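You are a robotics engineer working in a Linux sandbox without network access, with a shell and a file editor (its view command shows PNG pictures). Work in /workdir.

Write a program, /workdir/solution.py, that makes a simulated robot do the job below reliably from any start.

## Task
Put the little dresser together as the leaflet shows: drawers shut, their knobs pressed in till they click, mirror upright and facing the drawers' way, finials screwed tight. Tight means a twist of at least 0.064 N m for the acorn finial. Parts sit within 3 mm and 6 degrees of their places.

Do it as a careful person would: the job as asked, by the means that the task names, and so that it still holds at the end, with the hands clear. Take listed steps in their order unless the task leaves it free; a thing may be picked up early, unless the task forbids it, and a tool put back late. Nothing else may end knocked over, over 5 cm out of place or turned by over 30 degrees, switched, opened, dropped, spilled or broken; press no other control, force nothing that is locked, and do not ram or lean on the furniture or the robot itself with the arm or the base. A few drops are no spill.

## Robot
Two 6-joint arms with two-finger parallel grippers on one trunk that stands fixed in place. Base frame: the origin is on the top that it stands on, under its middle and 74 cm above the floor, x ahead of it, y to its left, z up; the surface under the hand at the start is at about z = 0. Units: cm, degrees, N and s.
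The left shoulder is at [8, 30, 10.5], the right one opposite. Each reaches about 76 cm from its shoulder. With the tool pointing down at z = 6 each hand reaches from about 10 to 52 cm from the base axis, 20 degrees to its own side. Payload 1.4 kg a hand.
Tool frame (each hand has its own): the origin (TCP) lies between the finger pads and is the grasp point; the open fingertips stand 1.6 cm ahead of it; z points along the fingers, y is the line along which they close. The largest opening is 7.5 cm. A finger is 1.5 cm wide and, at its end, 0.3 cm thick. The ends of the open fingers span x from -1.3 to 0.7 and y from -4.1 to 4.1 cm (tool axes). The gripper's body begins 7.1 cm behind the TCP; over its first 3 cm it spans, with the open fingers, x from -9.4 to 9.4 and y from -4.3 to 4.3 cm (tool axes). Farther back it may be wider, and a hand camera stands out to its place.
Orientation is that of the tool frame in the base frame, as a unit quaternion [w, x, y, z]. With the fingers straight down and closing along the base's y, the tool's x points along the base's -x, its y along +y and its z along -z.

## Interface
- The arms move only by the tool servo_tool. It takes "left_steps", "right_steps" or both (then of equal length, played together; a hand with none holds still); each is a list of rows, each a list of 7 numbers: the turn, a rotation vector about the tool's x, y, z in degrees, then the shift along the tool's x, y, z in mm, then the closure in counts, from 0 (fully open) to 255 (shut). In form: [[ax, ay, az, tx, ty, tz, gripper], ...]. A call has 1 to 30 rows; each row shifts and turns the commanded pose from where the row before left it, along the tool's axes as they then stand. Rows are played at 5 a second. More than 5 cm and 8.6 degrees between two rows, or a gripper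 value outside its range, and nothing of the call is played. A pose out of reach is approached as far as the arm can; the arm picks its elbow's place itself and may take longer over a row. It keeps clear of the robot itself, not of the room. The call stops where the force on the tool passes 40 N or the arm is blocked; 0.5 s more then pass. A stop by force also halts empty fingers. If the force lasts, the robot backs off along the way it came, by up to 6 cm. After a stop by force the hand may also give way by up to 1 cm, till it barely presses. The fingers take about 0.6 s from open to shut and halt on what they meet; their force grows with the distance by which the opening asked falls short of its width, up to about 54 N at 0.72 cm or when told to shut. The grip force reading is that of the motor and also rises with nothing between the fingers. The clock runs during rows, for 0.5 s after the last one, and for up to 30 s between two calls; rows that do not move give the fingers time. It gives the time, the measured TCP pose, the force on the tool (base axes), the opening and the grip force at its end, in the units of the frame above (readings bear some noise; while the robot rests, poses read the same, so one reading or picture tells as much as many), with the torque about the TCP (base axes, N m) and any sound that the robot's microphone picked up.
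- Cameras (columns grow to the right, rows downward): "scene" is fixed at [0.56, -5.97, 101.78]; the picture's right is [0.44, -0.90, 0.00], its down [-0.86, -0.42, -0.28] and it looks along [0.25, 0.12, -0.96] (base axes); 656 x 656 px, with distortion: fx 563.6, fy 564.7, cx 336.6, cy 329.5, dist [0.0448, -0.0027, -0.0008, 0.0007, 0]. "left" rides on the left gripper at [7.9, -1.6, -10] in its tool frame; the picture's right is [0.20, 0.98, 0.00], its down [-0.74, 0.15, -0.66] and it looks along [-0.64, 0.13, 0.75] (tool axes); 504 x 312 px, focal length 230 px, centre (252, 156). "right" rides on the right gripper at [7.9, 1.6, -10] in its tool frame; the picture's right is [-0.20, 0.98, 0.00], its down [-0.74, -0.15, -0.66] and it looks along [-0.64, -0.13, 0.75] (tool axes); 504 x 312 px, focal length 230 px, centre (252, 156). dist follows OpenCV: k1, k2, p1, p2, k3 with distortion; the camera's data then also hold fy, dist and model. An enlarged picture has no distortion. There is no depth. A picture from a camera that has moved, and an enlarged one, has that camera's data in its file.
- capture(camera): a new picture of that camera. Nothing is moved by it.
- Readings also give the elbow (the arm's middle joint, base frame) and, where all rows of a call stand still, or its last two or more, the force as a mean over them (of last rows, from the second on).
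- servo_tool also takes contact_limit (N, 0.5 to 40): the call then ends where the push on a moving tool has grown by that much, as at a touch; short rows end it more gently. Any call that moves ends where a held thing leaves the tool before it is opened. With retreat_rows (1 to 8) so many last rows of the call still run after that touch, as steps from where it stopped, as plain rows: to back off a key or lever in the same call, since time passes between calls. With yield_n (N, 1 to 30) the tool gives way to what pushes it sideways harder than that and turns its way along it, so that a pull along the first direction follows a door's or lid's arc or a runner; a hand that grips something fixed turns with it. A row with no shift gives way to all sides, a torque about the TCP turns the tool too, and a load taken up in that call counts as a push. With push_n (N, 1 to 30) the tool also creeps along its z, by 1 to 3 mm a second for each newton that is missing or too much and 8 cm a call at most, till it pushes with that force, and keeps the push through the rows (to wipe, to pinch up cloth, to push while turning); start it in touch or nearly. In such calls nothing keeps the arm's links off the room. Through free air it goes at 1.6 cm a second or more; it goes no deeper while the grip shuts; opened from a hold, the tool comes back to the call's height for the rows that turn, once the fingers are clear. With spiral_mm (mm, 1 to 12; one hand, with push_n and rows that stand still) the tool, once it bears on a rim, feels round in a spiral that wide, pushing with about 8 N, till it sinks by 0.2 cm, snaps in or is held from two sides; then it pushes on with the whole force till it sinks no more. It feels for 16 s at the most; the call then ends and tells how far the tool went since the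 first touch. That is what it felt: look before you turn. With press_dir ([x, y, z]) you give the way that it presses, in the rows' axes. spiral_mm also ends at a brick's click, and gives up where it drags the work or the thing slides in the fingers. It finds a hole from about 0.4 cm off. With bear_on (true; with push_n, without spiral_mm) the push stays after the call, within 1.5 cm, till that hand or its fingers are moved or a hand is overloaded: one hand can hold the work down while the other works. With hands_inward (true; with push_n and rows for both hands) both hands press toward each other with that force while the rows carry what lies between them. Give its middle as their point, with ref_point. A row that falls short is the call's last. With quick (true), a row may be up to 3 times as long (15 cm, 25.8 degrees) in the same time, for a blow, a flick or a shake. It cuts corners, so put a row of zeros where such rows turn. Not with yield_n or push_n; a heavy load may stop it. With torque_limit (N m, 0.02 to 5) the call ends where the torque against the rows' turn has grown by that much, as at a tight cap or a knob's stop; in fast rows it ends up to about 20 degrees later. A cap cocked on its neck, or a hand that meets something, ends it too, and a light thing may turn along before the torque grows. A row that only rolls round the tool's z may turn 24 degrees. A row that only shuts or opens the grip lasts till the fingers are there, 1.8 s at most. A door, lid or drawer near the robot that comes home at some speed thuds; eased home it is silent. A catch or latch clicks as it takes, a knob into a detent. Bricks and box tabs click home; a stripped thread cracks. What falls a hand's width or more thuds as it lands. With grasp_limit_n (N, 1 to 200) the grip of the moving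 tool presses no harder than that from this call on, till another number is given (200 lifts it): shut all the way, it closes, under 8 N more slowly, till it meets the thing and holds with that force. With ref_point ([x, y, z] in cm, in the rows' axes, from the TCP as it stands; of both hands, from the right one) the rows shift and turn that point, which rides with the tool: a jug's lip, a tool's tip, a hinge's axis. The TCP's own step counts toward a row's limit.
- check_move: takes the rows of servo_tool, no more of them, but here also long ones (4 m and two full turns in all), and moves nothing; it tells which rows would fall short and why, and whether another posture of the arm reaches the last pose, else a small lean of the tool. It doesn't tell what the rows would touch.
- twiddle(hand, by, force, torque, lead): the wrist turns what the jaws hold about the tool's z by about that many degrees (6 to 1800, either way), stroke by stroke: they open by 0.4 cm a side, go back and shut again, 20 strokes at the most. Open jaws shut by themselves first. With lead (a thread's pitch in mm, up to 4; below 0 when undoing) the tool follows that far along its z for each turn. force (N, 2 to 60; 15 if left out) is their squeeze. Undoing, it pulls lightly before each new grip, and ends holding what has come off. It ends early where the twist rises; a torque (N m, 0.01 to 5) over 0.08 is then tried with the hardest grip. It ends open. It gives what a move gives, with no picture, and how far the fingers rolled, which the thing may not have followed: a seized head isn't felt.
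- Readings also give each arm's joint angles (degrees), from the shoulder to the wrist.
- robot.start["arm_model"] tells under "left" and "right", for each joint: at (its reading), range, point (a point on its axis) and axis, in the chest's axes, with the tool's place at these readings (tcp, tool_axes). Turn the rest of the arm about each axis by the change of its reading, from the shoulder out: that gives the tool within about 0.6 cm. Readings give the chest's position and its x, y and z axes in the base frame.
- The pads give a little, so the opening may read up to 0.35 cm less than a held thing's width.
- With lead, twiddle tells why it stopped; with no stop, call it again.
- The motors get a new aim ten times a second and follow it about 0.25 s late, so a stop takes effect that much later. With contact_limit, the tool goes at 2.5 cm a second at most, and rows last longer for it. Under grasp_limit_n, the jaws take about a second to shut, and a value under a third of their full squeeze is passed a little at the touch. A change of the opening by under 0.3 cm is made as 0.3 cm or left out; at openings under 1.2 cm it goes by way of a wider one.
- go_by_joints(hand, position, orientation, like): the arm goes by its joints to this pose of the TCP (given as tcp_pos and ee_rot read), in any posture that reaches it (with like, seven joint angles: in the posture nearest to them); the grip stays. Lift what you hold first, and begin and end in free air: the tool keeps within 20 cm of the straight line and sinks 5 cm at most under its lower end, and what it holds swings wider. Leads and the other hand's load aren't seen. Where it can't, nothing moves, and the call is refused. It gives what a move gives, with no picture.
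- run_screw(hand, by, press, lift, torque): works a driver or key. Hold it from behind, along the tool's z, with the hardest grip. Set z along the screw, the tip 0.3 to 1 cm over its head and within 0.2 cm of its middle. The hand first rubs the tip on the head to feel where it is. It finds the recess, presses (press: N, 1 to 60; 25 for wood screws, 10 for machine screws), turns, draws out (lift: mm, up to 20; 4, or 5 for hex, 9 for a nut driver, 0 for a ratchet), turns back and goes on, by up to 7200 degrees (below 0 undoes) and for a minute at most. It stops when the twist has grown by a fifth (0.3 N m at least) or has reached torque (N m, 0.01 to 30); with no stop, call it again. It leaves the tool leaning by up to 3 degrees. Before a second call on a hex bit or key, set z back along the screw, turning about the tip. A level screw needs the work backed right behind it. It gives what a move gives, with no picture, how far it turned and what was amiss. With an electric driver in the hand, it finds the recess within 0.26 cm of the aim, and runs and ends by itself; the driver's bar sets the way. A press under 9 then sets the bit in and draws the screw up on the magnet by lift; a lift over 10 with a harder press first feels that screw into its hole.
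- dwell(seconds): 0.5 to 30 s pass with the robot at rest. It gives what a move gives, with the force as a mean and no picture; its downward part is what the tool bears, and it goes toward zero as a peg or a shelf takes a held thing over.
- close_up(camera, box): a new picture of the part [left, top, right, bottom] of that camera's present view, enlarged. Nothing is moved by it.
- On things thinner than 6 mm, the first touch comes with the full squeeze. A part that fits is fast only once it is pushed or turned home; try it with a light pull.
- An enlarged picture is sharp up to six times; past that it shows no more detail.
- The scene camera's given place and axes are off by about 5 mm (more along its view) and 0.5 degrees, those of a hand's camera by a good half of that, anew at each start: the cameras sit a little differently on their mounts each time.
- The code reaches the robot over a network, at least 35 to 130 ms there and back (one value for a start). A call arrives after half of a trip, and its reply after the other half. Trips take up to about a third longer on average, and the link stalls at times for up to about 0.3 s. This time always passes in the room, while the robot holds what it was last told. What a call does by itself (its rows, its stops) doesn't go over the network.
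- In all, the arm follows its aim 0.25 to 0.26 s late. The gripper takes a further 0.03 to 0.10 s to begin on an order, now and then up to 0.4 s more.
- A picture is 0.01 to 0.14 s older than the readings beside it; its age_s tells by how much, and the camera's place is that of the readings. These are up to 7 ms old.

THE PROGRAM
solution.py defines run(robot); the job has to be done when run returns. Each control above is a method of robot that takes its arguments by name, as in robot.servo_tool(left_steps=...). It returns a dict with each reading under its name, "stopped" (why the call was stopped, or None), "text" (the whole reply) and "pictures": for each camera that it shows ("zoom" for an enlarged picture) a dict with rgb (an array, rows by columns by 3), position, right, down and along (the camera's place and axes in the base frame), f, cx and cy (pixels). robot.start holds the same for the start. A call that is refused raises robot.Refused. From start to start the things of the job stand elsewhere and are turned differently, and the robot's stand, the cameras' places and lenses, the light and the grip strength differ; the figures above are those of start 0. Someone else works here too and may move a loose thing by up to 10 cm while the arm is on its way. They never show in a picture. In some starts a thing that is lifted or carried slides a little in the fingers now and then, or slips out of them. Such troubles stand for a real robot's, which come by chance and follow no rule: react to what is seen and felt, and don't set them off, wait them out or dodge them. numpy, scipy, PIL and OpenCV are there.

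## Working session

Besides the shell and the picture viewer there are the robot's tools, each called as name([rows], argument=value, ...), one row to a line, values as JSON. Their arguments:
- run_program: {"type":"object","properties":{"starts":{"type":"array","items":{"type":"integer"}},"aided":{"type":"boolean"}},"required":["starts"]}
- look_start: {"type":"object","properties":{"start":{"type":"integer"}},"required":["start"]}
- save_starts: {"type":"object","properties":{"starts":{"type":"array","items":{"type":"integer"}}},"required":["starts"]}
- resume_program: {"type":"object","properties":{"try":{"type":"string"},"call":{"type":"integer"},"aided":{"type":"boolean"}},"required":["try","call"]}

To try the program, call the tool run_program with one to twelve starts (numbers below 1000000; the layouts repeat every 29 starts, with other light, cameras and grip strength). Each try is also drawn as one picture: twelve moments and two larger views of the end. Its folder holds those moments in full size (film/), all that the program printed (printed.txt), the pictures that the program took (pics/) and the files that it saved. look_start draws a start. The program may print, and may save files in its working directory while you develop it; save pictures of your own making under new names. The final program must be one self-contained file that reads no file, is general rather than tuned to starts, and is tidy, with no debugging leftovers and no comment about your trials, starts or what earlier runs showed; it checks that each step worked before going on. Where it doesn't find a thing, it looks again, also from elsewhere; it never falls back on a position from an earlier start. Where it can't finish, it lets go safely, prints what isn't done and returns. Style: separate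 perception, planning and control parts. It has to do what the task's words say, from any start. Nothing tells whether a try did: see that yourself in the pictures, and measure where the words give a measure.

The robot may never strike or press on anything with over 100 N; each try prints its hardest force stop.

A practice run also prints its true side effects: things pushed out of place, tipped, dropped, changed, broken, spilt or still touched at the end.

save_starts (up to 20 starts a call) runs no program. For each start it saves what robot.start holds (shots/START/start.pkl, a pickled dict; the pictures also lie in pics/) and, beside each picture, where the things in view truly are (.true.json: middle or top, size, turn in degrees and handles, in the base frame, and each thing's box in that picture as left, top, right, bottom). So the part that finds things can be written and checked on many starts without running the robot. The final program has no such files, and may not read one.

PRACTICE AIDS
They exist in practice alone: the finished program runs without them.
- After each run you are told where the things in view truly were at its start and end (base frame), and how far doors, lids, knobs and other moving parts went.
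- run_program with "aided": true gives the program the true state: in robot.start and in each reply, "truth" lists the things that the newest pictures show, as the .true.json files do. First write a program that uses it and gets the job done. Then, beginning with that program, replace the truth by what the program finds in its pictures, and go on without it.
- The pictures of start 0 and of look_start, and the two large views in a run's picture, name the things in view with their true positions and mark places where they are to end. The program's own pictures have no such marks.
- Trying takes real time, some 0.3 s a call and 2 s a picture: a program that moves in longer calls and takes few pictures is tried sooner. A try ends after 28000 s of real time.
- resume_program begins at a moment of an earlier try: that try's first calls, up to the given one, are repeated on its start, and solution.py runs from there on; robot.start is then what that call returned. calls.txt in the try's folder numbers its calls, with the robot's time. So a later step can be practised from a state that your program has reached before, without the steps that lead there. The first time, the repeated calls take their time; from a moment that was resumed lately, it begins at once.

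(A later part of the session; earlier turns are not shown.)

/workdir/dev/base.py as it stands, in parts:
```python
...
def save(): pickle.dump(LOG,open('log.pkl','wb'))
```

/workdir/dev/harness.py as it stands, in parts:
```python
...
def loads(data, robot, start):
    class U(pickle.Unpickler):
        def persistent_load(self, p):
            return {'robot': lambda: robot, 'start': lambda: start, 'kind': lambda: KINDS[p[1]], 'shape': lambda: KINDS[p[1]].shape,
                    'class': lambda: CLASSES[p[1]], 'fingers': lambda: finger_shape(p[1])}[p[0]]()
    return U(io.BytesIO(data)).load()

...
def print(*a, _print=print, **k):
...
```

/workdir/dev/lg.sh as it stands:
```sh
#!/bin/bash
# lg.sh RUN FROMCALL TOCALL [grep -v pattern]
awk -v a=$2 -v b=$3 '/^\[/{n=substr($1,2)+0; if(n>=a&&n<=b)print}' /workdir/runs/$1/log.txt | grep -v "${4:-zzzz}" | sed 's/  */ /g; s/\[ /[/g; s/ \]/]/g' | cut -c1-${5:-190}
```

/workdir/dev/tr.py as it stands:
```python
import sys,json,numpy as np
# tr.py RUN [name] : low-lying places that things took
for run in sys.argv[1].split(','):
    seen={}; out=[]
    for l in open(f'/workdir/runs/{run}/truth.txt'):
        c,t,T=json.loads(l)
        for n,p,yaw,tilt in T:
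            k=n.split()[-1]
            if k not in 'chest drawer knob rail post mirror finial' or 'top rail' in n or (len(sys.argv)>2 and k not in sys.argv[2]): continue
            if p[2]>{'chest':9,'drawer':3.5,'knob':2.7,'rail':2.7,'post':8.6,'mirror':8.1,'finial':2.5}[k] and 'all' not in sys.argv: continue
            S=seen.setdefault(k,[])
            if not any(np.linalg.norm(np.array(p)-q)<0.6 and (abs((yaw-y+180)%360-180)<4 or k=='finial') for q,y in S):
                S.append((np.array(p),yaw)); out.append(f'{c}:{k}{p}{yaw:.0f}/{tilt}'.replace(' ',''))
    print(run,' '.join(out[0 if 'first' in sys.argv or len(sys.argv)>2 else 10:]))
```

```bash
cd /workdir; cat dev/ov.py | head -30; dev/lg.sh 046_start8 884 925 'review\|TRUE' 200; echo;  dev/lg.sh 046_start14 690 722 'review\|TRUE' 200
```

```text
from lib import *
# ov.py RUN CALL[,CALL..] [up] [cols] [raw]
DEV['verbose']=True
ims=[]; up=float(sys.argv[3]) if len(sys.argv)>3 else 1
for c in sys.argv[2].split(','):
    job,views,subs=load_measure(sys.argv[1],int(c)); B=job.bench
    B.measure(views,subs)
    for v in views:
        im=cv2.resize(v.rgb,None,fx=up,fy=up,interpolation=cv2.INTER_CUBIC)
        if 'raw' not in sys.argv: im=draw(v,B.known(),B.scene(),up,im)
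        cv2.putText(im,v.meta['file'],(3,12),0,0.45,(0,255,255)); ims.append(im)
mont(ims,int(sys.argv[4]) if len(sys.argv)>4 else 2,'/workdir/dev/m.png')
[884 1552s] glide right want [-0. -1. -3.76 4.76 0. 0.] left [-0.22 0.34 -0.29 0.32 0.22 0.02] err [0.07 -0.04 -0.07]
[884 1552s] == finial 2
[885 1558s] travel right to [28.13 -32.44 7.31] q [-31. 13. 24. -16. 22. -44.] left [-0.23 -0.03 0.07 0.11 -0.73 0.16] cpu 0.2
[886 1558s] measure 1 finial ev 0.94/37 mv 0.24/1.2 hands 0.00/0.0 0.20/0.6 cpu 0.0
[887 1558s] orient finial 0.77 [28.02 -31.37 1.75] [0.01 0. 1.] was [0.02 0. 1.]
[887 1558s] measure 2 finial ev 0.80/163 mv 0.04/0.7 hands 0.00/0.0 0.02/0.1 cpu 0.1
[887 1558s] take finial right z [0.55 -0.31 -0.78] x [-0.68 0.37 -0.63] depth 1.0 score 6.62
[888 1561s] gap right 3.8 None -> 3.89 0.0
[889 1566s] travel right to [27.47 -31.44 6.2] q [9. -35. 58. -54. -23. -31.] left [0.85 -0.73 0.07 0.11 0.22 -0.11] cpu 0.1
[893 1566s] measure 4 hands 0.00/0.0 0.07/0.4 cpu 0.2
[895 1566s] measure 2 finial ev 0.00/0 mv 0.00/0.0 ABSENT hands 0.00/0.0 0.03/0.2 cpu 0.2
[896 1574s] travel right to [27.51 -32.47 7.14] q [-38. -2. 40. -26. 28. -68.] left [0.04 -0.4 -0.03 -0.15 0.1 0.13] cpu 0.1
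[897 1574s] measure 1 finial ev 0.86/49 mv 0.07/1.9 hands 0.00/0.0 0.04/0.1 cpu 0.1
[898 1574s] orient finial 0.70 [28.01 -31.38 1.75] [0.02 -0. 1.] was [0.04 -0. 1.]
[898 1574s] measure 2 finial ev 0.75/186 mv 0.05/1.4 hands 0.00/0.0 0.02/0.1 cpu 0.1
[898 1574s] TROUBLE finial 2: the finial is not where it was < put_finial fetch pick_up take
[904 1576s] measure 4 hands 0.00/0.0 0.06/0.1 cpu 0.1
[905 1576s] measure 1 finial ev 0.84/46 mv 0.04/0.6 hands 0.00/0.0 0.01/0.1 cpu 0.1
[906 1576s] orient finial 0.71 [28.03 -31.38 1.74] [0.02 -0. 1.] was [0.03 -0. 1.]
[906 1576s] measure 2 finial ev 0.75/196 mv 0.09/2.3 hands 0.00/0.0 0.01/0.1 cpu 0.1
[906 1576s] take finial right z [0.58 -0.18 -0.8] x [-0.77 0.21 -0.6] depth 1.0 score 6.62
[907 1580s] gap right 3.8 None -> 3.89 0.1
[908 1586s] travel right to [27.45 -31.37 6.22] q [3. -37. 58. -56. -12. -15.] left [0.42 -0.02 -0.32 0.43 -0.04 -0.28] cpu 0.1
[912 1586s] measure 4 hands 0.00/0.0 0.08/0.2 cpu 0.1
[913 1594s] travel right to [27.54 -32.47 7.38] q [-38. -2. 40. -27. 28. -68.] left [0. 0.35 0.08 -0.41 -0.01 0.3] cpu 0.1
[914 1594s] measure 1 finial ev 0.85/51 mv 0.03/0.6 hands 0.00/0.0 0.02/0.1 cpu 0.1
[915 1594s] orient finial 0.70 [28. -31.36 1.74] [0.02 -0. 1.] was [0.04 -0. 1.]
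[915 1594s] measure 2 finial ev 0.72/172 mv 0.05/0.5 hands 0.00/0.0 0.02/0.0 cpu 0.1
[916 1596s] gap right 3.8 None -> 3.89 0.0
[917 1602s] travel right to [27.47 -31.48 6.19] q [3. -37. 58. -56. -12. -15.] left [0.69 -0.49 -0.08 0.34 -0.06 -0.6] cpu 0.1
[919 1602s] measure 2 finial ev 0.00/0 mv 0.00/0.0 ABSENT hands 0.00/0.0 0.05/0.3 cpu 0.3
[921 1610s] travel right to [27.58 -32.66 7.16] q [-38. -2. 40. -27. 28. -68.] left [0.26 -0.09 0.02 0.16 0.1 -0.27] cpu 0.1
[922 1610s] measure 1 finial ev 0.85/52 mv 0.04/1.7 hands 0.00/0.0 0.09/0.2 cpu 0.1
[923 1610s] orient finial 0.71 [28.01 -31.38 1.74] [0.01 0. 1.] was [0.04 0. 1.]
[923 1610s] measure 2 finial ev 0.73/168 mv 0.03/0.6 hands 0.00/0.0 0.01/0.0 cpu 0.1
[923 1610s] TROUBLE finial 2: the finial is not where it was < put_finial fetch pick_up take

[690 1106s] measure 2 finial ev 0.55/314 mv 0.46/0.9 post ev 0.67/272 mv 0.14/0.5 chest ev 0.00/0 mv 0.12/0.1 ABSENT post ev 0.65/49 mv 0.12/0.5 mirror ev 0.52/452 mv 0.24/2.5 hands 0.10/0.2 0.42/0.7 
[690 1106s] check finial in 0.05 tip 0.05 aside [-0.35 -0.36 0.] turn [-0.5 -0.7 0.4]
[691 1108s] glide right want [-0.69 0.14 -1.9 2.98 0.69 -1.59] left [0.06 0.06 -0.86 0.34 -0.18 -0.36] err [-0.01 0.07 0.45]
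[692 1110s] glide right want [0.06 0.06 -0.86 0.34 -0.18 -0.36] left [0.06 -0.02 0.4 -1.39 -0.06 0.81] err [0.03 0.17 0.04]
[693 1111s] glide right want [0.06 -0.02 0.4 -1.39 -0.06 0.81] left [0.05 0.08 0.09 -0.03 -0.07 -0.04] err [-0.03 0.03 -0.11]
[695 1111s] measure 2 finial ev 0.49/336 mv 0.20/0.4 post ev 0.67/258 mv 0.05/0.6 chest ev 0.00/0 mv 0.02/0.5 ABSENT post ev 0.57/48 mv 0.10/0.7 mirror ev 0.53/475 mv 0.02/0.5 hands 0.08/0.1 0.17/0.2 
[695 1111s] check finial in -0.44 tip -0.44 aside [-0.05 -0.05 0.] turn [0.2 0.5 -0.4]
[696 1115s] glide right want [0. -1.05 3.71 -4.32 0.02 1.78] left [0. -0.29 0.94 -0.8 0.1 0.62] err [-0.02 -0.07 -0.2]
[697 1119s] press right [-0. 0. -1.5] (0.1, 14) moved [-0.23 0.06 -0.06] turned [0.7 -0.2 0.1]
[698 1123s] press right [-0. 0. -1.5] (0.25, 14) moved [-0.14 -0.21 -0.01] turned [-0.2 0.4 0.4]
[699 1126s] press right [-0. 0. -1.5] (0.45, 14) moved [0.13 0.08 0.08] turned [0. 0.3 0.3]
[701 1126s] measure 2 finial ev 0.52/275 mv 0.30/0.4 post ev 0.67/237 mv 0.14/0.3 chest ev 0.00/0 mv 0.11/0.1 ABSENT post ev 0.67/55 mv 0.12/0.4 mirror ev 0.53/447 mv 0.22/1.0 hands 0.05/0.2 0.29/0.4 
[701 1126s] check finial in 0.25 tip 0.25 aside [0.21 -0.04 0.] turn [-0.2 0.2 -0.2]
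[702 1130s] press right [-0. 0. -4.] (0.1, 10) moved [-0.1 0.01 -0.06] turned [-0.8 0.3 0.1]
[704 1132s] REPLY ['heard: thud, thud'] None ['heard', 'truth']
[704 1132s] gap right 3.89 None -> 4.0 0.0
[705 1134s] REPLY ['heard: thud, thud, thud, thud'] None ['heard', 'truth']
[705 1134s] glide right want [0. 2.15 -11.46 9.31 0. 0.] left [-0.06 1.36 -0.54 0.21 -0.03 -0.09] err [0.18 0.38 -0.86]
[706 1140s] travel right to [27.41 -29.81 19.71] q [0. -28. 22. -24. 0. 0.] left [-0.18 0.03 0.88 -0.83 -0.31 0.28] cpu 0.0
[707 1141s] gap left 3.6 None -> 3.6 0.0
[707 1141s] near limit left [-48.5 6.3 -22.3 -3.2 49.2 70.2]
[709 1150s] travel left to [35.2 13.5 28.31] q [-47. 6. -22. -3. 50. 69.] left [-0.3 -0.03 -0.23 -0.58 1.07 0.6] cpu 0.1
[710 1153s] gap right 0 15 -> 0.0 40.5
[711 1158s] travel right to [30.35 -3.22 11.03] q [40. -6. 30. -54. 2. -86.] left [0.28 -0.81 0.14 -0.15 -0.07 -0.49] cpu 0.0
[712 1158s] measure 1 chest ev 0.85/93 mv 0.22/0.7 hands 0.00/0.0 0.19/0.4 cpu 0.1
[713 1161s] glide right want [1.1 -0.23 4.53 -5.29 -0.5 -1.64] left [0.14 0.44 0.23 0.17 0.58 0.11] err [-0.33 0.05 -0.41]
[714 1164s] press right [-0. -0. -16.] () moved [-0.02 -0.08 -0.12] turned [-0.1 -1. -0.3]
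[716 1164s] measure 2 finial ev 0.00/0 mv 0.12/0.5 ABSENT chest ev 0.00/0 mv 0.03/0.0 ABSENT mirror ev 0.58/350 mv 0.07/0.2 post ev 0.67/175 mv 0.04/0.5 post ev 0.00/0 mv 0.03/0.0 ABSENT hands 0.15/0.
[718 1164s] measure 2 finial ev 0.00/0 mv 0.38/1.6 ABSENT chest ev 0.00/0 mv 0.04/0.1 ABSENT mirror ev 0.59/304 mv 0.04/0.6 post ev 0.70/183 mv 0.14/1.6 post ev 0.00/0 mv 0.05/0.1 ABSENT hands 0.04/0.
[718 1164s] TROUBLE finial 1: the finial is not on its stud < put_finial screw_down
[718 1164s] near limit left [-48.6 6. -22.7 -3.4 49.6 70.5]
[722 1172s] glide right want [0. -0.95 -3.81 4.76 0. 0.] left [0.04 0.05 -0.52 0.58 -0.09 -0.06] err [0.01 0.02 0.18]
```

```bash
cd /workdir; grep -h "check finial" runs/04[3-6]_*/log.txt | wc -l; for r in runs/04[56]_*; do echo "-- $r"; grep -E "check finial|thud|stroke .* short" $r/log.txt | awk '/stroke/{if(!s)print; s=1; next}{s=0; print}' | sed 's/  */ /g; s/\[ /[/g; s/ \]/]/g; s/check finial//' | cut -c1-80 | grep -v " in -0\.[2-9]\| in -[1-9]"; done; python3 dev/tr.py 046_start8,046_start16 finial | cut -c1-600; cd dev; python3 ov.py 046_start8 887,895 1 3
```

```text
78
-- runs/045_start0
-- runs/045_start12
-- runs/045_start14
-- runs/045_start19
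-- runs/045_start5
-- runs/045_start8
-- runs/046_start0
[683 1063s]  in -0.10 tip -0.10 aside [0.01 -0.02 0.] turn [0.1 0.9 0.2]
[688 1069s]  in 0.06 tip 0.06 aside [-0.02 -0.02 0.] turn [0.1 0.8 0.4]
[697 1080s]  in 0.41 tip 0.41 aside [-0.02 -0. 0.] turn [-0.3 0.4 0.3]
[720 1146s] stroke 25 8 0.09 short 0.64
-- runs/046_start10
[588 881s]  in -0.17 tip -0.17 aside [0.02 -0.01 0.] turn [-0.8 0.4 0.7]
[592 888s]  in 0.35 tip 0.35 aside [0.11 -0.16 0.] turn [-0.3 -0.8 -0.]
[613 944s] stroke 25 8 0.09 short 0.64
[786 1361s]  in -0.11 tip -0.11 aside [0.13 -0.25 0.] turn [-0.1 0.4 -0.4]
[802 1388s]  in 0.15 tip 0.15 aside [0.03 0.15 0.] turn [-0.1 -0.3 -0.3]
[824 1416s]  in 0.16 tip 0.16 aside [-0.01 0.09 0.] turn [-0.4 0.4 -0.5]
[841 1440s]  in 0.17 tip 0.17 aside [-0.06 -0.02 0.] turn [0.3 0.2 -0.5]
[854 1461s]  in 0.16 tip 0.16 aside [0.04 0.04 0.] turn [0.3 0.4 -0.3]
[864 1478s]  in 0.14 tip 0.14 aside [0.14 0.09 0.] turn [0.5 -0.4 -0.2]
[871 1486s]  in -0.18 tip -0.18 aside [-0.14 0.05 0.] turn [-0.4 -0.3 -0.3]
[881 1502s]  in 0.15 tip 0.15 aside [-0.01 0.05 0.] turn [0.4 -0. 0.2]
[892 1521s]  in 0.16 tip 0.16 aside [-0.04 0.03 0.] turn [0.1 0.1 -0.3]
[910 1546s]  in 0.16 tip 0.16 aside [-0.05 0.07 0.] turn [0.5 -1. -0.3]
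[972 1644s]  in 0.13 tip 0.13 aside [0.08 0.13 0.] turn [-0.2 -0.1 0.3]
[983 1662s]  in 0.13 tip 0.13 aside [0.05 -0.05 0.] turn [0.4 0. 0.2]
[1001 1688s]  in 0.13 tip 0.13 aside [0.08 0.09 0.] turn [-0.2 -0.4 0.2]
[1014 1709s]  in 0.13 tip 0.13 aside [-0.03 0.02 0.] turn [-0. -0.4 0.2]
[1025 1727s]  in 0.12 tip 0.12 aside [0.03 -0.12 0.] turn [-0.1 -0.3 -0.6]
[1037 1747s]  in 0.14 tip 0.14 aside [-0.08 0.01 0.] turn [-0.4 -0.5 0.]
[1048 1765s]  in 0.14 tip 0.14 aside [-0.06 -0.06 0.] turn [-0.2 -0.2 -0.1]
[1065 1790s]  in 0.13 tip 0.13 aside [-0.06 0.05 0.] turn [-0.4 0.1 -0.]
[1135 1896s]  in 0.39 tip 0.39 aside [-0.04 0.02 0.] turn [-0.1 -0.1 -0.3]
[1156 1955s] stroke 25 8 0.04 short 0.62
-- runs/046_start12
-- runs/046_start14
[690 1106s]  in 0.05 tip 0.05 aside [-0.35 -0.36 0.] turn [-0.5 -0.7 0.4]
[701 1126s]  in 0.25 tip 0.25 aside [0.21 -0.04 0.] turn [-0.2 0.2 -0.2]
[704 1132s] REPLY ['heard: thud, thud'] None ['heard', 'truth']
[705 1134s] REPLY ['heard: thud, thud, thud, thud'] None ['heard', 'truth']
-- runs/046_start16
[696 1085s]  in -0.10 tip -0.10 aside [0.06 0.24 -0.] turn [-0.2 0.7 -0.8]
[701 1090s]  in 0.41 tip 0.41 aside [0. -0.04 -0.] turn [0.1 -0.3 -0.9]
[710 1101s]  in 0.42 tip 0.42 aside [-0. -0.04 -0.] turn [0. -0.2 -0.7]
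[731 1158s] stroke 24 8 0.1 short 0.64
-- runs/046_start17
-- runs/046_start19
-- runs/046_start3
[596 876s]  in -0.02 tip -0.02 aside [0.01 -0.18 -0.] turn [0.1 0.5 0.2]
[605 888s]  in 0.41 tip 0.41 aside [-0.1 -0.24 -0.] turn [-0.8 -0.1 -0.2]
[626 938s] stroke 16 8 0.11 short 0.61
[846 1363s]  in 0.02 tip 0.02 aside [0.1 -0.25 -0.] turn [0.2 0.4 -0.1]
[854 1372s]  in 0.40 tip 0.40 aside [-0. 0.06 -0.] turn [-0.2 0.1 -0.]
[876 1430s] stroke 25 8 0.13 short 0.67
-- runs/046_start5
-- runs/046_start7
-- runs/046_start8
[720 1141s]  in 0.06 tip 0.06 aside [-0.01 -0.03 -0.] turn [-0.3 0.2 -0.1]
[729 1152s]  in 0.41 tip 0.41 aside [-0.01 -0.01 -0.] turn [-0.3 -0.1 0.1]
[750 1209s] stroke 24 8 0.09 short 0.63
-- runs/046_start9
046_start8 1:finial[11.9,-18.6,1.2]-174/90 1:finial[27.2,-30.8,1.7]-103/58
046_start16 1:finial[15.1,-27.5,1.7]-176/58 6:finial[25.5,-33.7,1.2]-134/90 646:finial[15.7,-27.5,1.8]-178/80 656:finial[24.6,-33.5,1.4]-167/123
[0 0s]   measure 2 finial ev 0.80/163 mv 0.04/0.7 hands 0.00/0.0 0.02/0.1 cpu 0.1
[0 0s]   measure 2 finial ev 0.40/153 mv 0.09/1.2 hands 0.00/0.0 0.01/0.1 cpu 0.1
```

View /workdir/dev/m.png

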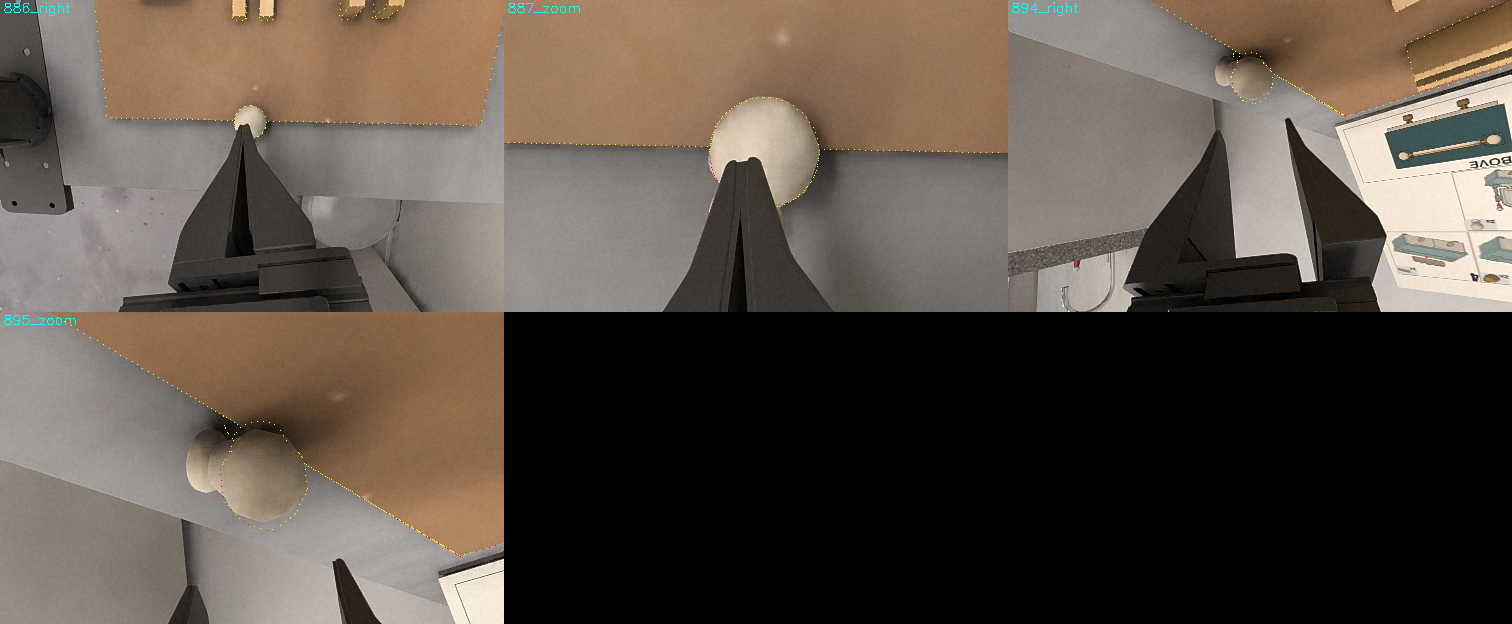

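```bash
cd /workdir; dev/lg.sh 046_start10 770 842 'review\|TRUE\|glide' 170 | head -50; python3 - <<'EOF'
import json
for l in open('/workdir/runs/046_start10/truth.txt'):
    c,t,th=json.loads(l)
    if c in (802,824,841,854,881,892,983,1135) or c in (801,823,840,853,880,891,982,1134,1133,1132): print(c,[(x[0][:5],x[1],x[2],x[3]) for x in th if 'finial' in x[0] or 'post' in x[0]])
EOF
cd dev; python3 ov.py 046_start10 841,892 1 2; cp m.png m2.png; python3 ov.py 046_start14 695,701 1 2; python3 -c "
from PIL import Image
a,b=Image.open('m2.png'),Image.open('m.png'); c=Image.new('RGB',(a.width+b.width,max(a.height,b.height))); c.paste(a,(0,0)); c.paste(b,(a.width,0)); c.save('m.png')"
```

```text
[771 1334s] measure 1 finial ev 0.84/154 mv 0.04/0.4 hands 0.00/0.0 0.03/0.0 cpu 0.1
[773 1338s] gap right 0 20 -> 2.28 16.5
[776 1347s] travel right to [36.09 -8.33 26.91] q [43. -30. 44. -98. -17. -3.] left [-0.22 0.43 0.2 -0.57 0.15 0.04] cpu 0.1
[777 1352s] travel left to [42.99 -7.08 30.46] q [-34. 39. -62. -12. -23. 102.] left [0.12 1.43 -0.84 0.7 -0.27 1.12] cpu 0.0
[781 1352s] measure 4 finial ev 0.44/418 mv 0.74/0.6 post ev 0.61/357 mv 0.05/0.7 chest ev 0.86/139 mv 0.09/0.6 post ev 0.00/0 mv 0.19/0.6 ABSENT mirror ev 0.00/0 mv 0.10
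[781 1352s] check finial in -1.51 tip -1.51 aside [-0.53 0.56 0.] turn [0.5 -0.5 0.5]
[786 1361s] measure 2 finial ev 0.83/284 mv 0.21/0.5 post ev 0.75/152 mv 0.07/0.5 chest ev 0.97/71 mv 0.09/0.1 post ev 0.00/0 mv 0.10/0.1 ABSENT mirror ev 0.00/0 mv 0.08/
[786 1361s] check finial in -0.11 tip -0.11 aside [0.13 -0.25 0.] turn [-0.1 0.4 -0.4]
[791 1367s] measure 2 finial ev 0.83/303 mv 0.06/0.3 post ev 0.73/161 mv 0.03/0.2 chest ev 0.97/65 mv 0.02/0.0 post ev 0.00/0 mv 0.01/0.0 ABSENT mirror ev 0.00/0 mv 0.02/
[791 1367s] check finial in -0.46 tip -0.46 aside [-0.13 0. 0.] turn [0.2 -0.3 -0.4]
[796 1373s] measure 2 finial ev 0.81/295 mv 0.17/0.5 post ev 0.68/155 mv 0.10/0.3 chest ev 0.95/69 mv 0.04/0.1 post ev 0.00/0 mv 0.05/0.1 ABSENT mirror ev 0.36/358 mv 0.8
[796 1373s] check finial in -0.24 tip -0.24 aside [-0.08 0.1 0.] turn [-0.3 0.2 0.1]
[798 1380s] press right [-0. -0. -1.5] (0.1, 14) moved [-0.06 0.04 0.17] turned [0.7 -0.6 0.1]
[799 1384s] press right [-0. -0. -1.5] (0.25, 14) moved [-0.01 -0.01 -0.05] turned [0.5 -0.4 -0.]
[800 1388s] press right [-0. -0. -1.5] (0.45, 14) moved [0.04 -0.05 0.] turned [0.5 -0.4 -0.1]
[802 1388s] measure 2 finial ev 0.79/284 mv 0.13/0.6 post ev 0.77/135 mv 0.03/0.3 chest ev 0.94/69 mv 0.02/0.1 post ev 0.00/0 mv 0.03/0.1 ABSENT mirror ev 0.37/403 mv 1.1
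[802 1388s] check finial in 0.15 tip 0.15 aside [0.03 0.15 0.] turn [-0.1 -0.3 -0.3]
[809 1395s] measure 2 finial ev 0.79/291 mv 0.24/0.4 post ev 0.73/145 mv 0.09/0.3 chest ev 0.92/69 mv 0.03/0.1 post ev 0.00/0 mv 0.05/0.1 ABSENT mirror ev 0.46/418 mv 0.3
[809 1395s] check finial in -0.23 tip -0.23 aside [0.09 0.15 0.] turn [-0.2 -0. 0.3]
[814 1400s] measure 2 finial ev 0.78/305 mv 0.17/0.5 post ev 0.74/145 mv 0.03/0.2 chest ev 0.88/70 mv 0.04/0.2 post ev 0.00/0 mv 0.06/0.2 ABSENT mirror ev 0.52/400 mv 0.2
[814 1400s] check finial in -0.58 tip -0.58 aside [-0.04 -0.17 0.] turn [0.6 -0.5 -0.2]
[818 1403s] measure 2 finial ev 0.82/291 mv 0.07/0.1 post ev 0.75/146 mv 0.02/0.1 chest ev 0.93/69 mv 0.02/0.1 post ev 0.00/0 mv 0.03/0.1 ABSENT mirror ev 0.55/429 mv 0.1
[818 1403s] check finial in -0.26 tip -0.26 aside [0.02 0. 0.] turn [0. 0.2 -0.]
[820 1409s] press right [-0. -0. -1.5] (0.1, 14) moved [-0.11 -0.02 -0.09] turned [0. -0.1 -0.]
[821 1413s] press right [-0. -0. -1.5] (0.25, 14) moved [0.04 -0.08 0.03] turned [0.2 -0.3 -0.4]
[822 1416s] press right [-0. -0. -1.5] (0.45, 14) moved [0. 0.02 0.04] turned [0.2 -0.2 -0.4]
[824 1416s] measure 2 finial ev 0.76/281 mv 0.11/0.5 post ev 0.75/134 mv 0.01/0.3 chest ev 0.96/71 mv 0.03/0.2 post ev 0.00/0 mv 0.05/0.2 ABSENT mirror ev 0.63/439 mv 0.1
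[824 1416s] check finial in 0.16 tip 0.16 aside [-0.01 0.09 0.] turn [-0.4 0.4 -0.5]
[830 1423s] measure 2 finial ev 0.80/307 mv 0.05/0.2 post ev 0.74/156 mv 0.06/0.3 chest ev 0.91/69 mv 0.05/0.0 post ev 0.00/0 mv 0.05/0.0 ABSENT mirror ev 0.63/410 mv 0.1
[830 1423s] check finial in -0.41 tip -0.41 aside [-0.02 0.17 0.] turn [0.1 -0.4 0.1]
[835 1427s] measure 2 finial ev 0.80/289 mv 0.04/0.1 post ev 0.72/157 mv 0.02/0.1 chest ev 0.93/69 mv 0.01/0.0 post ev 0.00/0 mv 0.02/0.0 ABSENT mirror ev 0.64/420 mv 0.0
[835 1427s] check finial in -0.24 tip -0.24 aside [-0.09 -0.01 0.] turn [0.1 -0.2 -0.1]
[837 1433s] press right [-0. -0. -1.5] (0.1, 14) moved [-0.08 -0.06 -0.16] turned [0. 0.1 0.]
[838 1437s] press right [-0. -0. -1.5] (0.25, 14) moved [0. -0.02 0.04] turned [0.4 -0.2 -0.1]
[839 1440s] press right [-0. -0. -1.5] (0.45, 14) moved [0.03 -0.01 -0.01] turned [0.3 -0.2 -0.2]
[841 1440s] measure 2 finial ev 0.77/285 mv 0.11/0.5 post ev 0.78/132 mv 0.03/0.1 chest ev 0.96/69 mv 0.03/0.0 post ev 0.00/0 mv 0.03/0.0 ABSENT mirror ev 0.63/416 mv 0.1
[841 1440s] check finial in 0.17 tip 0.17 aside [-0.06 -0.02 0.] turn [0.3 0.2 -0.5]
801 [('mirro', [37.3, 8.7, 15.0], -92.0, 0), ('mirro', [36.6, -7.8, 15.0], 89.0, 0), ('acorn', [37.3, 9.1, 23.4], -167.0, 0), ('acorn', [36.8, -8.1, 24.4], -143.0, 1)]
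802 [('mirro', [37.3, 8.7, 15.0], -92.0, 0), ('mirro', [36.6, -7.8, 15.0], 89.0, 0), ('acorn', [37.3, 9.1, 23.4], -167.0, 0), ('acorn', [36.8, -8.1, 24.4], -143.0, 1)]
823 [('mirro', [37.3, 8.7, 15.0], -92.0, 1), ('mirro', [36.5, -7.8, 15.0], 89.0, 0), ('acorn', [37.3, 9.1, 23.4], -167.0, 1), ('acorn', [36.9, -8.2, 24.4], -143.0, 2)]
824 [('mirro', [37.3, 8.7, 15.0], -92.0, 1), ('mirro', [36.5, -7.8, 15.0], 89.0, 0), ('acorn', [37.3, 9.1, 23.4], -167.0, 1), ('acorn', [36.9, -8.2, 24.4], -143.0, 2)]
840 [('mirro', [37.3, 8.7, 15.0], -92.0, 1), ('mirro', [36.6, -7.8, 15.0], 89.0, 0), ('acorn', [37.3, 9.1, 23.4], -167.0, 1), ('acorn', [37.1, -8.2, 24.4], -143.0, 2)]
841 [('mirro', [37.3, 8.7, 15.0], -92.0, 1), ('mirro', [36.6, -7.8, 15.0], 89.0, 0), ('acorn', [37.3, 9.1, 23.4], -167.0, 1), ('acorn', [37.1, -8.2, 24.4], -143.0, 2)]
853 [('mirro', [37.3, 8.7, 15.0], -92.0, 1), ('mirro', [36.5, -7.8, 15.0], 89.0, 1), ('acorn', [37.3, 9.1, 23.4], -167.0, 1), ('acorn', [36.9, -8.0, 24.4], -142.0, 2)]
854 [('mirro', [37.3, 8.7, 15.0], -92.0, 1), ('mirro', [36.5, -7.8, 15.0], 89.0, 1), ('acorn', [37.3, 9.1, 23.4], -167.0, 1), ('acorn', [36.9, -8.1, 24.4], -142.0, 2)]
880 [('mirro', [37.3, 8.7, 15.0], -92.0, 0), ('mirro', [36.6, -7.8, 15.0], 89.0, 1), ('acorn', [37.3, 9.2, 23.4], -167.0, 0), ('acorn', [37.0, -8.0, 24.4], -142.0, 2)]
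881 [('mirro', [37.3, 8.7, 15.0], -92.0, 0), ('mirro', [36.6, -7.8, 15.0], 89.0, 1), ('acorn', [37.3, 9.2, 23.4], -167.0, 0), ('acorn', [37.0, -8.0, 24.4], -142.0, 2)]
891 [('mirro', [37.3, 8.7, 15.0], -92.0, 1), ('mirro', [36.6, -7.8, 15.0], 88.0, 0), ('acorn', [37.3, 9.1, 23.4], -167.0, 1), ('acorn', [37.0, -8.2, 24.4], -143.0, 1)]
892 [('mirro', [37.3, 8.7, 15.0], -92.0, 1), ('mirro', [36.6, -7.8, 15.0], 88.0, 0), ('acorn', [37.3, 9.1, 23.4], -167.0, 1), ('acorn', [37.0, -8.2, 24.4], -143.0, 1)]
982 [('mirro', [37.3, 8.7, 15.0], -92.0, 0), ('mirro', [36.5, -7.8, 15.0], 88.0, 1), ('acorn', [37.3, 9.1, 23.4], -167.0, 0), ('acorn', [36.8, -8.0, 24.4], -125.0, 1)]
983 [('mirro', [37.3, 8.7, 15.0], -92.0, 0), ('mirro', [36.5, -7.8, 15.0], 88.0, 1), ('acorn', [37.3, 9.1, 23.4], -167.0, 0), ('acorn', [36.8, -8.0, 24.4], -125.0, 1)]
1132 [('mirro', [37.3, 8.7, 15.0], -92.0, 0), ('mirro', [36.6, -7.8, 15.0], 89.0, 0), ('acorn', [37.3, 9.1, 23.4], -167.0, 0), ('acorn', [36.5, -8.2, 24.0], -127.0, 0)]
1133 [('mirro', [37.3, 8.7, 15.0], -92.0, 0), ('mirro', [36.6, -7.8, 15.0], 89.0, 0), ('acorn', [37.3, 9.1, 23.4], -168.0, 0), ('acorn', [36.6, -8.2, 24.0], -127.0, 0)]
1134 [('mirro', [37.3, 8.7, 15.0], -92.0, 0), ('mirro', [36.6, -7.8, 15.0], 89.0, 0), ('acorn', [37.3, 9.1, 23.4], -168.0, 0), ('acorn', [36.6, -8.2, 24.0], -127.0, 0)]
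1135 [('mirro', [37.3, 8.7, 15.0], -92.0, 0), ('mirro', [36.6, -7.8, 15.0], 89.0, 0), ('acorn', [37.3, 9.1, 23.4], -168.0, 0), ('acorn', [36.6, -8.2, 24.0], -127.0, 0)]
[0 0s]   measure 2 finial ev 0.77/285 mv 0.11/0.5 post ev 0.78/132 mv 0.03/0.1 chest ev 0.96/69 mv 0.03/0.0 post ev 0.00/0 mv 0.03/0.0 ABSENT mirror ev 0.63/416 mv 0.15/0.9 hands 0.01/0.0 0.10/0.2 cpu 0.9
[0 0s]   measure 2 finial ev 0.82/294 mv 0.09/0.4 post ev 0.75/135 mv 0.07/0.2 chest ev 0.91/70 mv 0.07/0.0 post ev 0.00/0 mv 0.07/0.0 ABSENT mirror ev 0.63/439 mv 0.19/0.9 hands 0.02/0.0 0.07/0.1 cpu 0.9
[0 0s]   measure 2 finial ev 0.49/336 mv 0.20/0.4 post ev 0.67/258 mv 0.05/0.6 chest ev 0.00/0 mv 0.02/0.5 ABSENT post ev 0.57/48 mv 0.10/0.7 mirror ev 0.53/475 mv 0.02/0.5 hands 0.08/0.1 0.17/0.2 cpu 0.7
[0 0s]   measure 2 finial ev 0.52/275 mv 0.30/0.4 post ev 0.67/237 mv 0.14/0.3 chest ev 0.00/0 mv 0.11/0.1 ABSENT post ev 0.67/55 mv 0.12/0.4 mirror ev 0.53/447 mv 0.22/1.0 hands 0.05/0.2 0.29/0.4 cpu 0.7
```

View /workdir/dev/m.png

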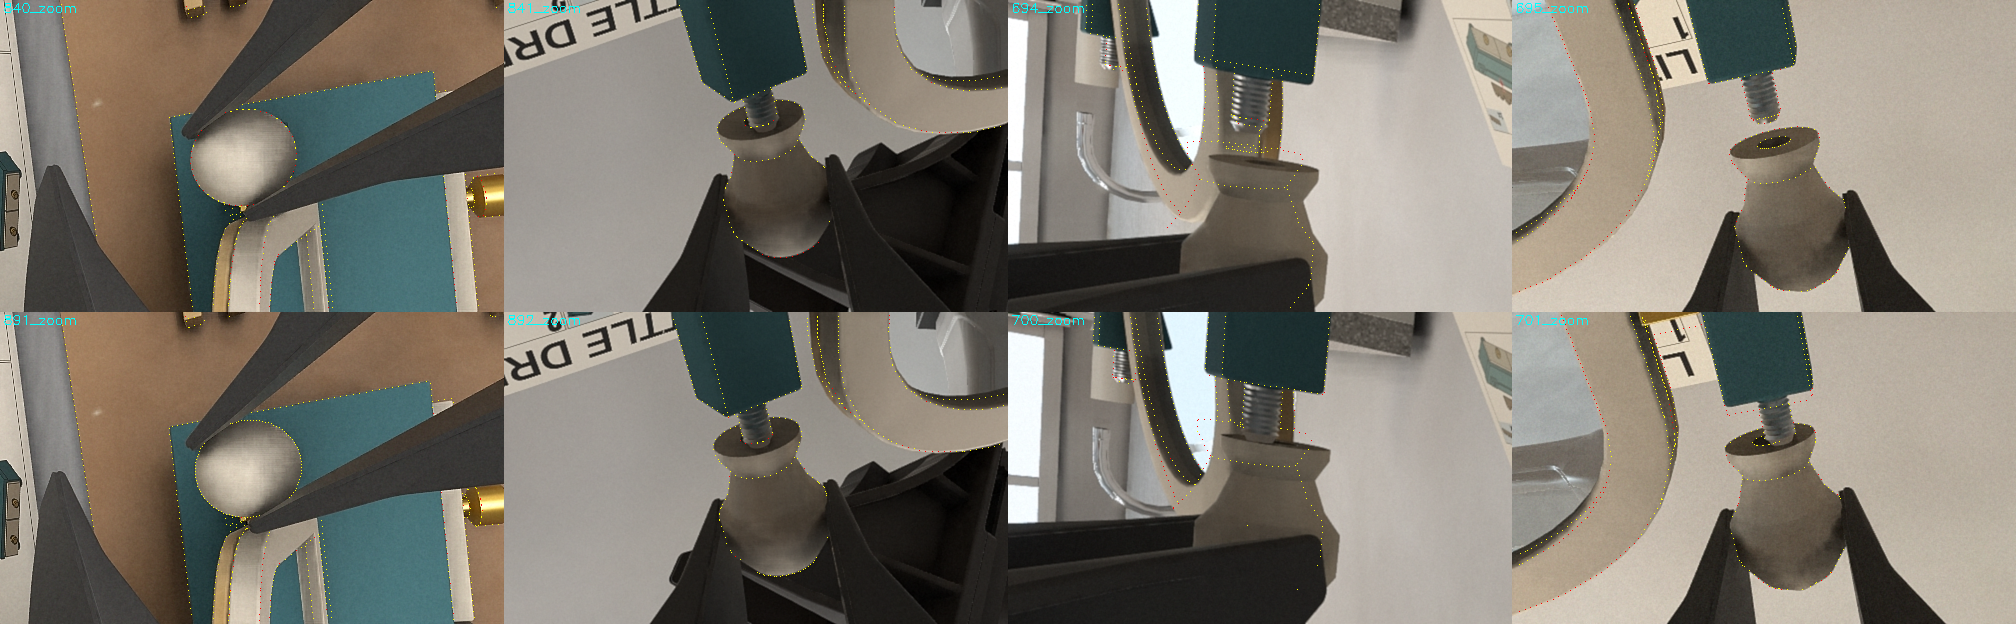

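```bash
cd /workdir; dev/lg.sh 046_start7 196 236 'review\|TRUE\|measure' 200; echo; dev/lg.sh 046_start17 146 153 'review\|TRUE\|measure' 200; echo; dev/lg.sh 046_start7 712 760 'review\|TRUE' 200; python3 dev/tr.py 046_start7 mirror | cut -c1-900
```

```text
[196 321s] travel right to [38.8 11.67 12.3] q [41. 45. -39. -19. 18. -100.] left [-0.89 0.76 -0.1 2.08 1.02 0.58] cpu 0.0
[198 324s] glide right want [-0.72 -0.1 5.66 -3.11 1.23 0.32] left [-0.17 -0.04 0.67 -1.33 -1.21 0.01] err [0.55 -0.13 -0.39]
[199 326s] press right [-0. -0. -14.] () moved [-0.21 -0.01 -0.02] turned [0.4 1.6 0.6]
[203 326s] check drawer in -1.84 tip -1.84 aside [-0.05 0. -0.09] turn [-0.3 0.1 0.2]
[204 328s] glide left want [1.8 0.74 -0.47 -1.14 1.53 -2.04] left [0.05 -0.02 -0.11 -0.15 -0.22 0.34] err [-0.01 -0.13 0.03]
[206 328s] check drawer in -0.55 tip -0.55 aside [0.16 -0. 0.05] turn [1.5 0.1 -0.6]
[207 330s] glide left want [0.54 0.01 -0.15 0.03 -0.04 0.05] left [0.12 -0.01 0.17 0.03 -0.02 0.14] err [-0.03 0.12 -0.06]
[208 331s] glide left want [0.12 -0.01 0.17 0.03 -0.02 0.14] left [-0.01 -0.01 -0.02 0.03 0.06 -0.05] err [0.02 0.01 0.02]
[210 331s] check drawer in -0.29 tip -0.29 aside [0.04 0. 0.14] turn [1.6 -0.1 0.1]
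[211 333s] glide left want [0.91 0.47 -0.41 0.03 -0.07 -0.99] left [0.08 0.13 -0.28 0.02 0.02 -0.21] err [0.11 -0.09 0.06]
[212 337s] press left [1.5 0. 0.] (0.1, 14) moved [0.03 -0.02 -0.14] turned [0. 0.2 0.1]
[213 340s] press left [1.5 0. 0.] (0.25, 14) moved [-0.01 -0.02 -0.] turned [-0.1 0.2 0.]
[214 344s] press left [1.5 0. 0.] (0.45, 14) moved [-0.02 0.22 -0.11] turned [0.2 0.3 0.3]
[216 344s] check drawer in -0.01 tip -0.01 aside [-0.25 0. -0.27] turn [-0.6 0.2 0.2]
[218 347s] glide left want [-0.9 -0.52 0.54 -0.02 -0. 0.9] left [-0.18 0.32 -0.11 -0.03 -0. -0.07] err [-0.03 -0.08 -0.08]
[219 348s] glide left want [-1.23 -0.14 0.4 -1.07 1.7 0.88] left [-0.15 0.44 -0.2 0.33 -0.18 0.1] err [-0.13 -0. -0.07]
[220 349s] glide left want [-0.15 0.44 -0.2 0.33 -0.18 0.1] left [-0.13 -0.57 0.09 -0.28 0.05 0.17] err [0.01 -0.12 0.16]
[221 350s] glide left want [-0.13 -0.57 0.09 -0.28 0.05 0.17] left [0.08 0.64 0.18 0.33 -0.06 -0.12] err [-0.12 0.26 -0.28]
[223 350s] check drawer in -0.24 tip -0.24 aside [0.1 0. 0.42] turn [2. -0.7 0.1]
[224 352s] glide left want [-0.03 0.66 -0.03 0.25 -0.12 -0.09] left [0.08 -0.12 -0.04 -0.04 -0.08 0.] err [0.03 -0.03 0.05]
[226 352s] check drawer in -0.27 tip -0.27 aside [0.05 0. 0.1] turn [1.7 -0. 0.1]
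[227 354s] glide left want [0.96 0.41 -0.5 0.21 -0.18 -1.08] left [0.03 0.27 -0.47 0.22 -0.09 -0.06] err [0.06 -0.13 0.08]
[228 358s] press left [1.5 0. 0.] (0.1, 14) moved [0.55 -0.18 0.06] turned [0.3 -1.1 -0.2]
[229 361s] press left [1.5 0. 0.] (0.1, 12) moved [0.92 -0. 0.03] turned [0.1 -1.2 -0.4]
[231 361s] check drawer in 1.53 tip 1.53 aside [0.07 0. 0.1] turn [1. 0.1 -0.3]
[232 363s] glide left want [4.15 2.93 -3.36 0.91 -0.91 -3.83] left [-0.02 0.23 -0.28 0.04 -0.11 0.31] err [0.01 -0.11 0.01]
[233 365s] REPLY ['left hand out of reach, approached as far as the arm can: row 6 (row 6: the arm would meet the other arm; short by 0.3 cm and 0.0 degrees)'] None ['truth']
[234 366s] AIM ANEW left [1.22 1.23 -1.38 0. 0. -0.88] -> [0. 0.12 -0.09 0. 0. 0.]
[234 366s] TROUBLE drawer 2: a move was cut short: the arm would meet the other arm < put_drawer glide follow play

[146 265s] glide left want [2.96 2.17 -3.44 1.51 -0.47 -2.93] left [0.23 0.65 -0.68 -0.02 0.72 -0.34] err [0.47 -0.08 -0.15]
[147 268s] glide left want [3.79 4.04 -6.24 2.27 0.46 -3.88] left [-0.12 0.36 -0.1 -0.34 0.48 -0.08] err [0.13 -0.12 -0.21]
[149 268s] check drawer in 6.33 tip 6.33 aside [-0.06 0. 0.02] turn [-0.5 -0. 0.1]
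[151 270s] gap left 3.08 None -> 3.17 0.1
[152 272s] REPLY ['left hand out of reach, approached as far as the arm can: row 8 (row 8: the arm would meet the other arm; short by 0.4 cm and 3.0 degrees)'] None ['truth']
[152 272s] AIM ANEW left [-3.91 -3.98 4.72 -4.77 11.1 1.64] -> [-0.57 -0.97 0.46 -0.73 1.54 0.09]
[152 272s] TROUBLE drawer 1: a move was cut short: the arm would meet the other arm < put_drawer leave let_go glide follow play

[712 1094s] glide right want [0.27 0.73 2.41 -2.43 0.6 -0.2] left [0.2 -0.47 0.06 -0.3 -0.01 -0.12] err [-0. 0.11 0.22]
[713 1094s] measure 1 mirror ev 0.75/320 mv 0.02/0.1 hands 0.00/0.0 0.04/0.1 cpu 0.2
[714 1096s] glide right want [0.17 -0.65 5.74 -5.75 0.06 -0.23] left [0.07 0.28 -0.06 0.32 0.11 0.11] err [-0.09 0.05 -0.1]
[715 1098s] gap right 0 45 -> 1.17 44.7
[716 1100s] glide right want [0. 0.06 -3.48 3.41 -0. -0.] left [0. -0.04 0.23 -0.41 -0.02 -0.02] err [0.07 0. -0.08]
[717 1101s] glide right want [0. 0.27 -4. 3.5 -0.02 -0.02] left [0.19 -0.64 -0.1 -0.79 -0.06 -0.11] err [0.22 0.12 0.38]
[717 1101s] near limit left [-3.2 -19.4 -13.4 -3. 2.3 -1.7]
[719 1112s] travel left to [27.14 30.17 19.57] q [0. -28. 22. -24. 0. 0.] left [-0.49 1.22 -0.2 -0.37 0.31 1.07] cpu 0.1
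[719 1112s] near limit right [36.1 -4.4 -46.6 -3.6 18.1 67.1]
[721 1122s] travel right to [34.27 4.9 28.41] q [43. 35. -65. -4. 32. 38.] left [0.27 2.56 -4.74 1.09 0.49 0.05] cpu 0.8
[725 1122s] measure 4 mirror ev 0.75/661 mv 1.29/4.0 post ev 0.69/418 mv 0.13/1.9 post ev 0.00/0 mv 0.13/0.3 ABSENT chest ev 0.81/153 mv 0.11/0.3 hands 0.14/0.2 0.17/0.4 cpu 0.5
[729 1122s] measure 4 mirror ev 0.75/665 mv 0.04/0.4 post ev 0.69/415 mv 0.05/1.0 post ev 0.00/0 mv 0.07/0.1 ABSENT chest ev 0.83/152 mv 0.06/0.1 hands 0.01/0.0 0.03/0.0 cpu 0.4
[729 1122s] check mirror in 0.23 tip -0.41 aside [1.33 -3.35 -0.] turn [-1.4 -4.7 0.4]
[729 1122s] TROUBLE mirror: the mirror or its seat is not where it was < put_mirror check
[735 1126s] measure 4 hands 0.08/0.2 0.01/0.0 cpu 0.1
[736 1129s] glide right want [-0.33 -5.3 9.11 -8.95 1.99 -2.] left [-0.2 -1.51 1.19 -0.72 0.52 0.17] err [-0.23 -0.25 0.68]
[737 1135s] travel left to [27.76 6.05 22.92] q [-66. -17. 18. -44. 47. 39.] left [0.78 -1.36 0.35 -0.79 -0.44 -1.24] cpu 0.2
[741 1135s] measure 4 mirror ev 0.70/1268 mv 0.25/0.7 post ev 0.69/257 mv 0.11/1.5 post ev 0.76/165 mv 0.11/1.3 chest ev 0.00/0 mv 0.03/0.6 ABSENT hands 0.14/0.2 0.21/0.4 cpu 0.6
[741 1135s] check mirror in -0.03 tip -0.21 aside [-0.05 -2.93 -0.] turn [-0.5 -1.4 -1.2]
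[742 1138s] glide right want [-1.79 5.73 -11.52 5.86 2.33 2.35] left [-0.33 2.11 -2.78 1.83 0.07 -0.08] err [0.33 -0.03 -0.53]
[743 1140s] glide right want [-0.33 2.11 -2.78 1.83 0.07 -0.08] left [-0.16 0.09 0.33 0.2 0.01 -0.17] err [0.04 -0.12 -0.27]
[744 1141s] glide right want [-0.16 0.09 0.33 0.2 0.01 -0.17] left [-0.07 0.08 -1.12 -0.16 0.07 -0.11] err [0.13 0.07 0.54]
[746 1141s] measure 2 mirror ev 0.68/640 mv 0.07/0.3 post ev 0.74/179 mv 0.06/0.3 post ev 0.76/126 mv 0.06/0.2 chest ev 0.00/0 mv 0.06/0.1 ABSENT hands 0.03/0.0 0.07/0.1 cpu 0.3
[746 1141s] check mirror in -0.25 tip -0.35 aside [0.05 -1.94 -0.] turn [-0.8 -0.8 0.3]
[747 1142s] glide right want [-0.16 -0.41 -0.3 -0.52 -0.01 -0.18] left [0.12 -0.66 1.12 0.01 0.05 0.09] err [-0.29 -0.11 -0.06]
[748 1144s] glide right want [0.12 -0.66 1.12 0.01 0.05 0.09] left [-0.07 -0.55 0.54 0.18 0.05 0.17] err [-0.16 -0.21 0.12]
[749 1145s] glide right want [-0.07 -0.55 0.54 0.18 0.05 0.17] left [-0.05 0.33 -0.89 0.04 0.06 -0.36] err [0.1 0.08 0.2]
[751 1145s] measure 2 mirror ev 0.66/640 mv 0.08/0.1 post ev 0.73/186 mv 0.03/0.3 post ev 0.77/123 mv 0.03/0.3 chest ev 0.00/0 mv 0.02/0.2 ABSENT hands 0.02/0.1 0.07/0.1 cpu 0.3
[751 1145s] check mirror in -0.53 tip -0.58 aside [0.12 -1.78 -0.] turn [-0.1 -0.4 -0.]
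[751 1145s] TROUBLE mirror: a pose is out of reach < put_mirror pass_between glide line
[757 1147s] measure 4 hands 0.00/0.0 0.01/0.0 cpu 0.1
[757 1147s] near limit right [15.7 2.5 -87. -35.1 49.6 65.4]
[760 1163s] travel right to [36.54 -18.07 18.06] q [5. 5. 4. -14. 48. 82.] left [0.51 -0.09 1.24 0.21 -0.24 -0.31] cpu 0.4
046_start7 1:mirror[35.5,-18.0,7.8]-90/0 771:mirror[28.5,-17.8,3.2]-90/92
```

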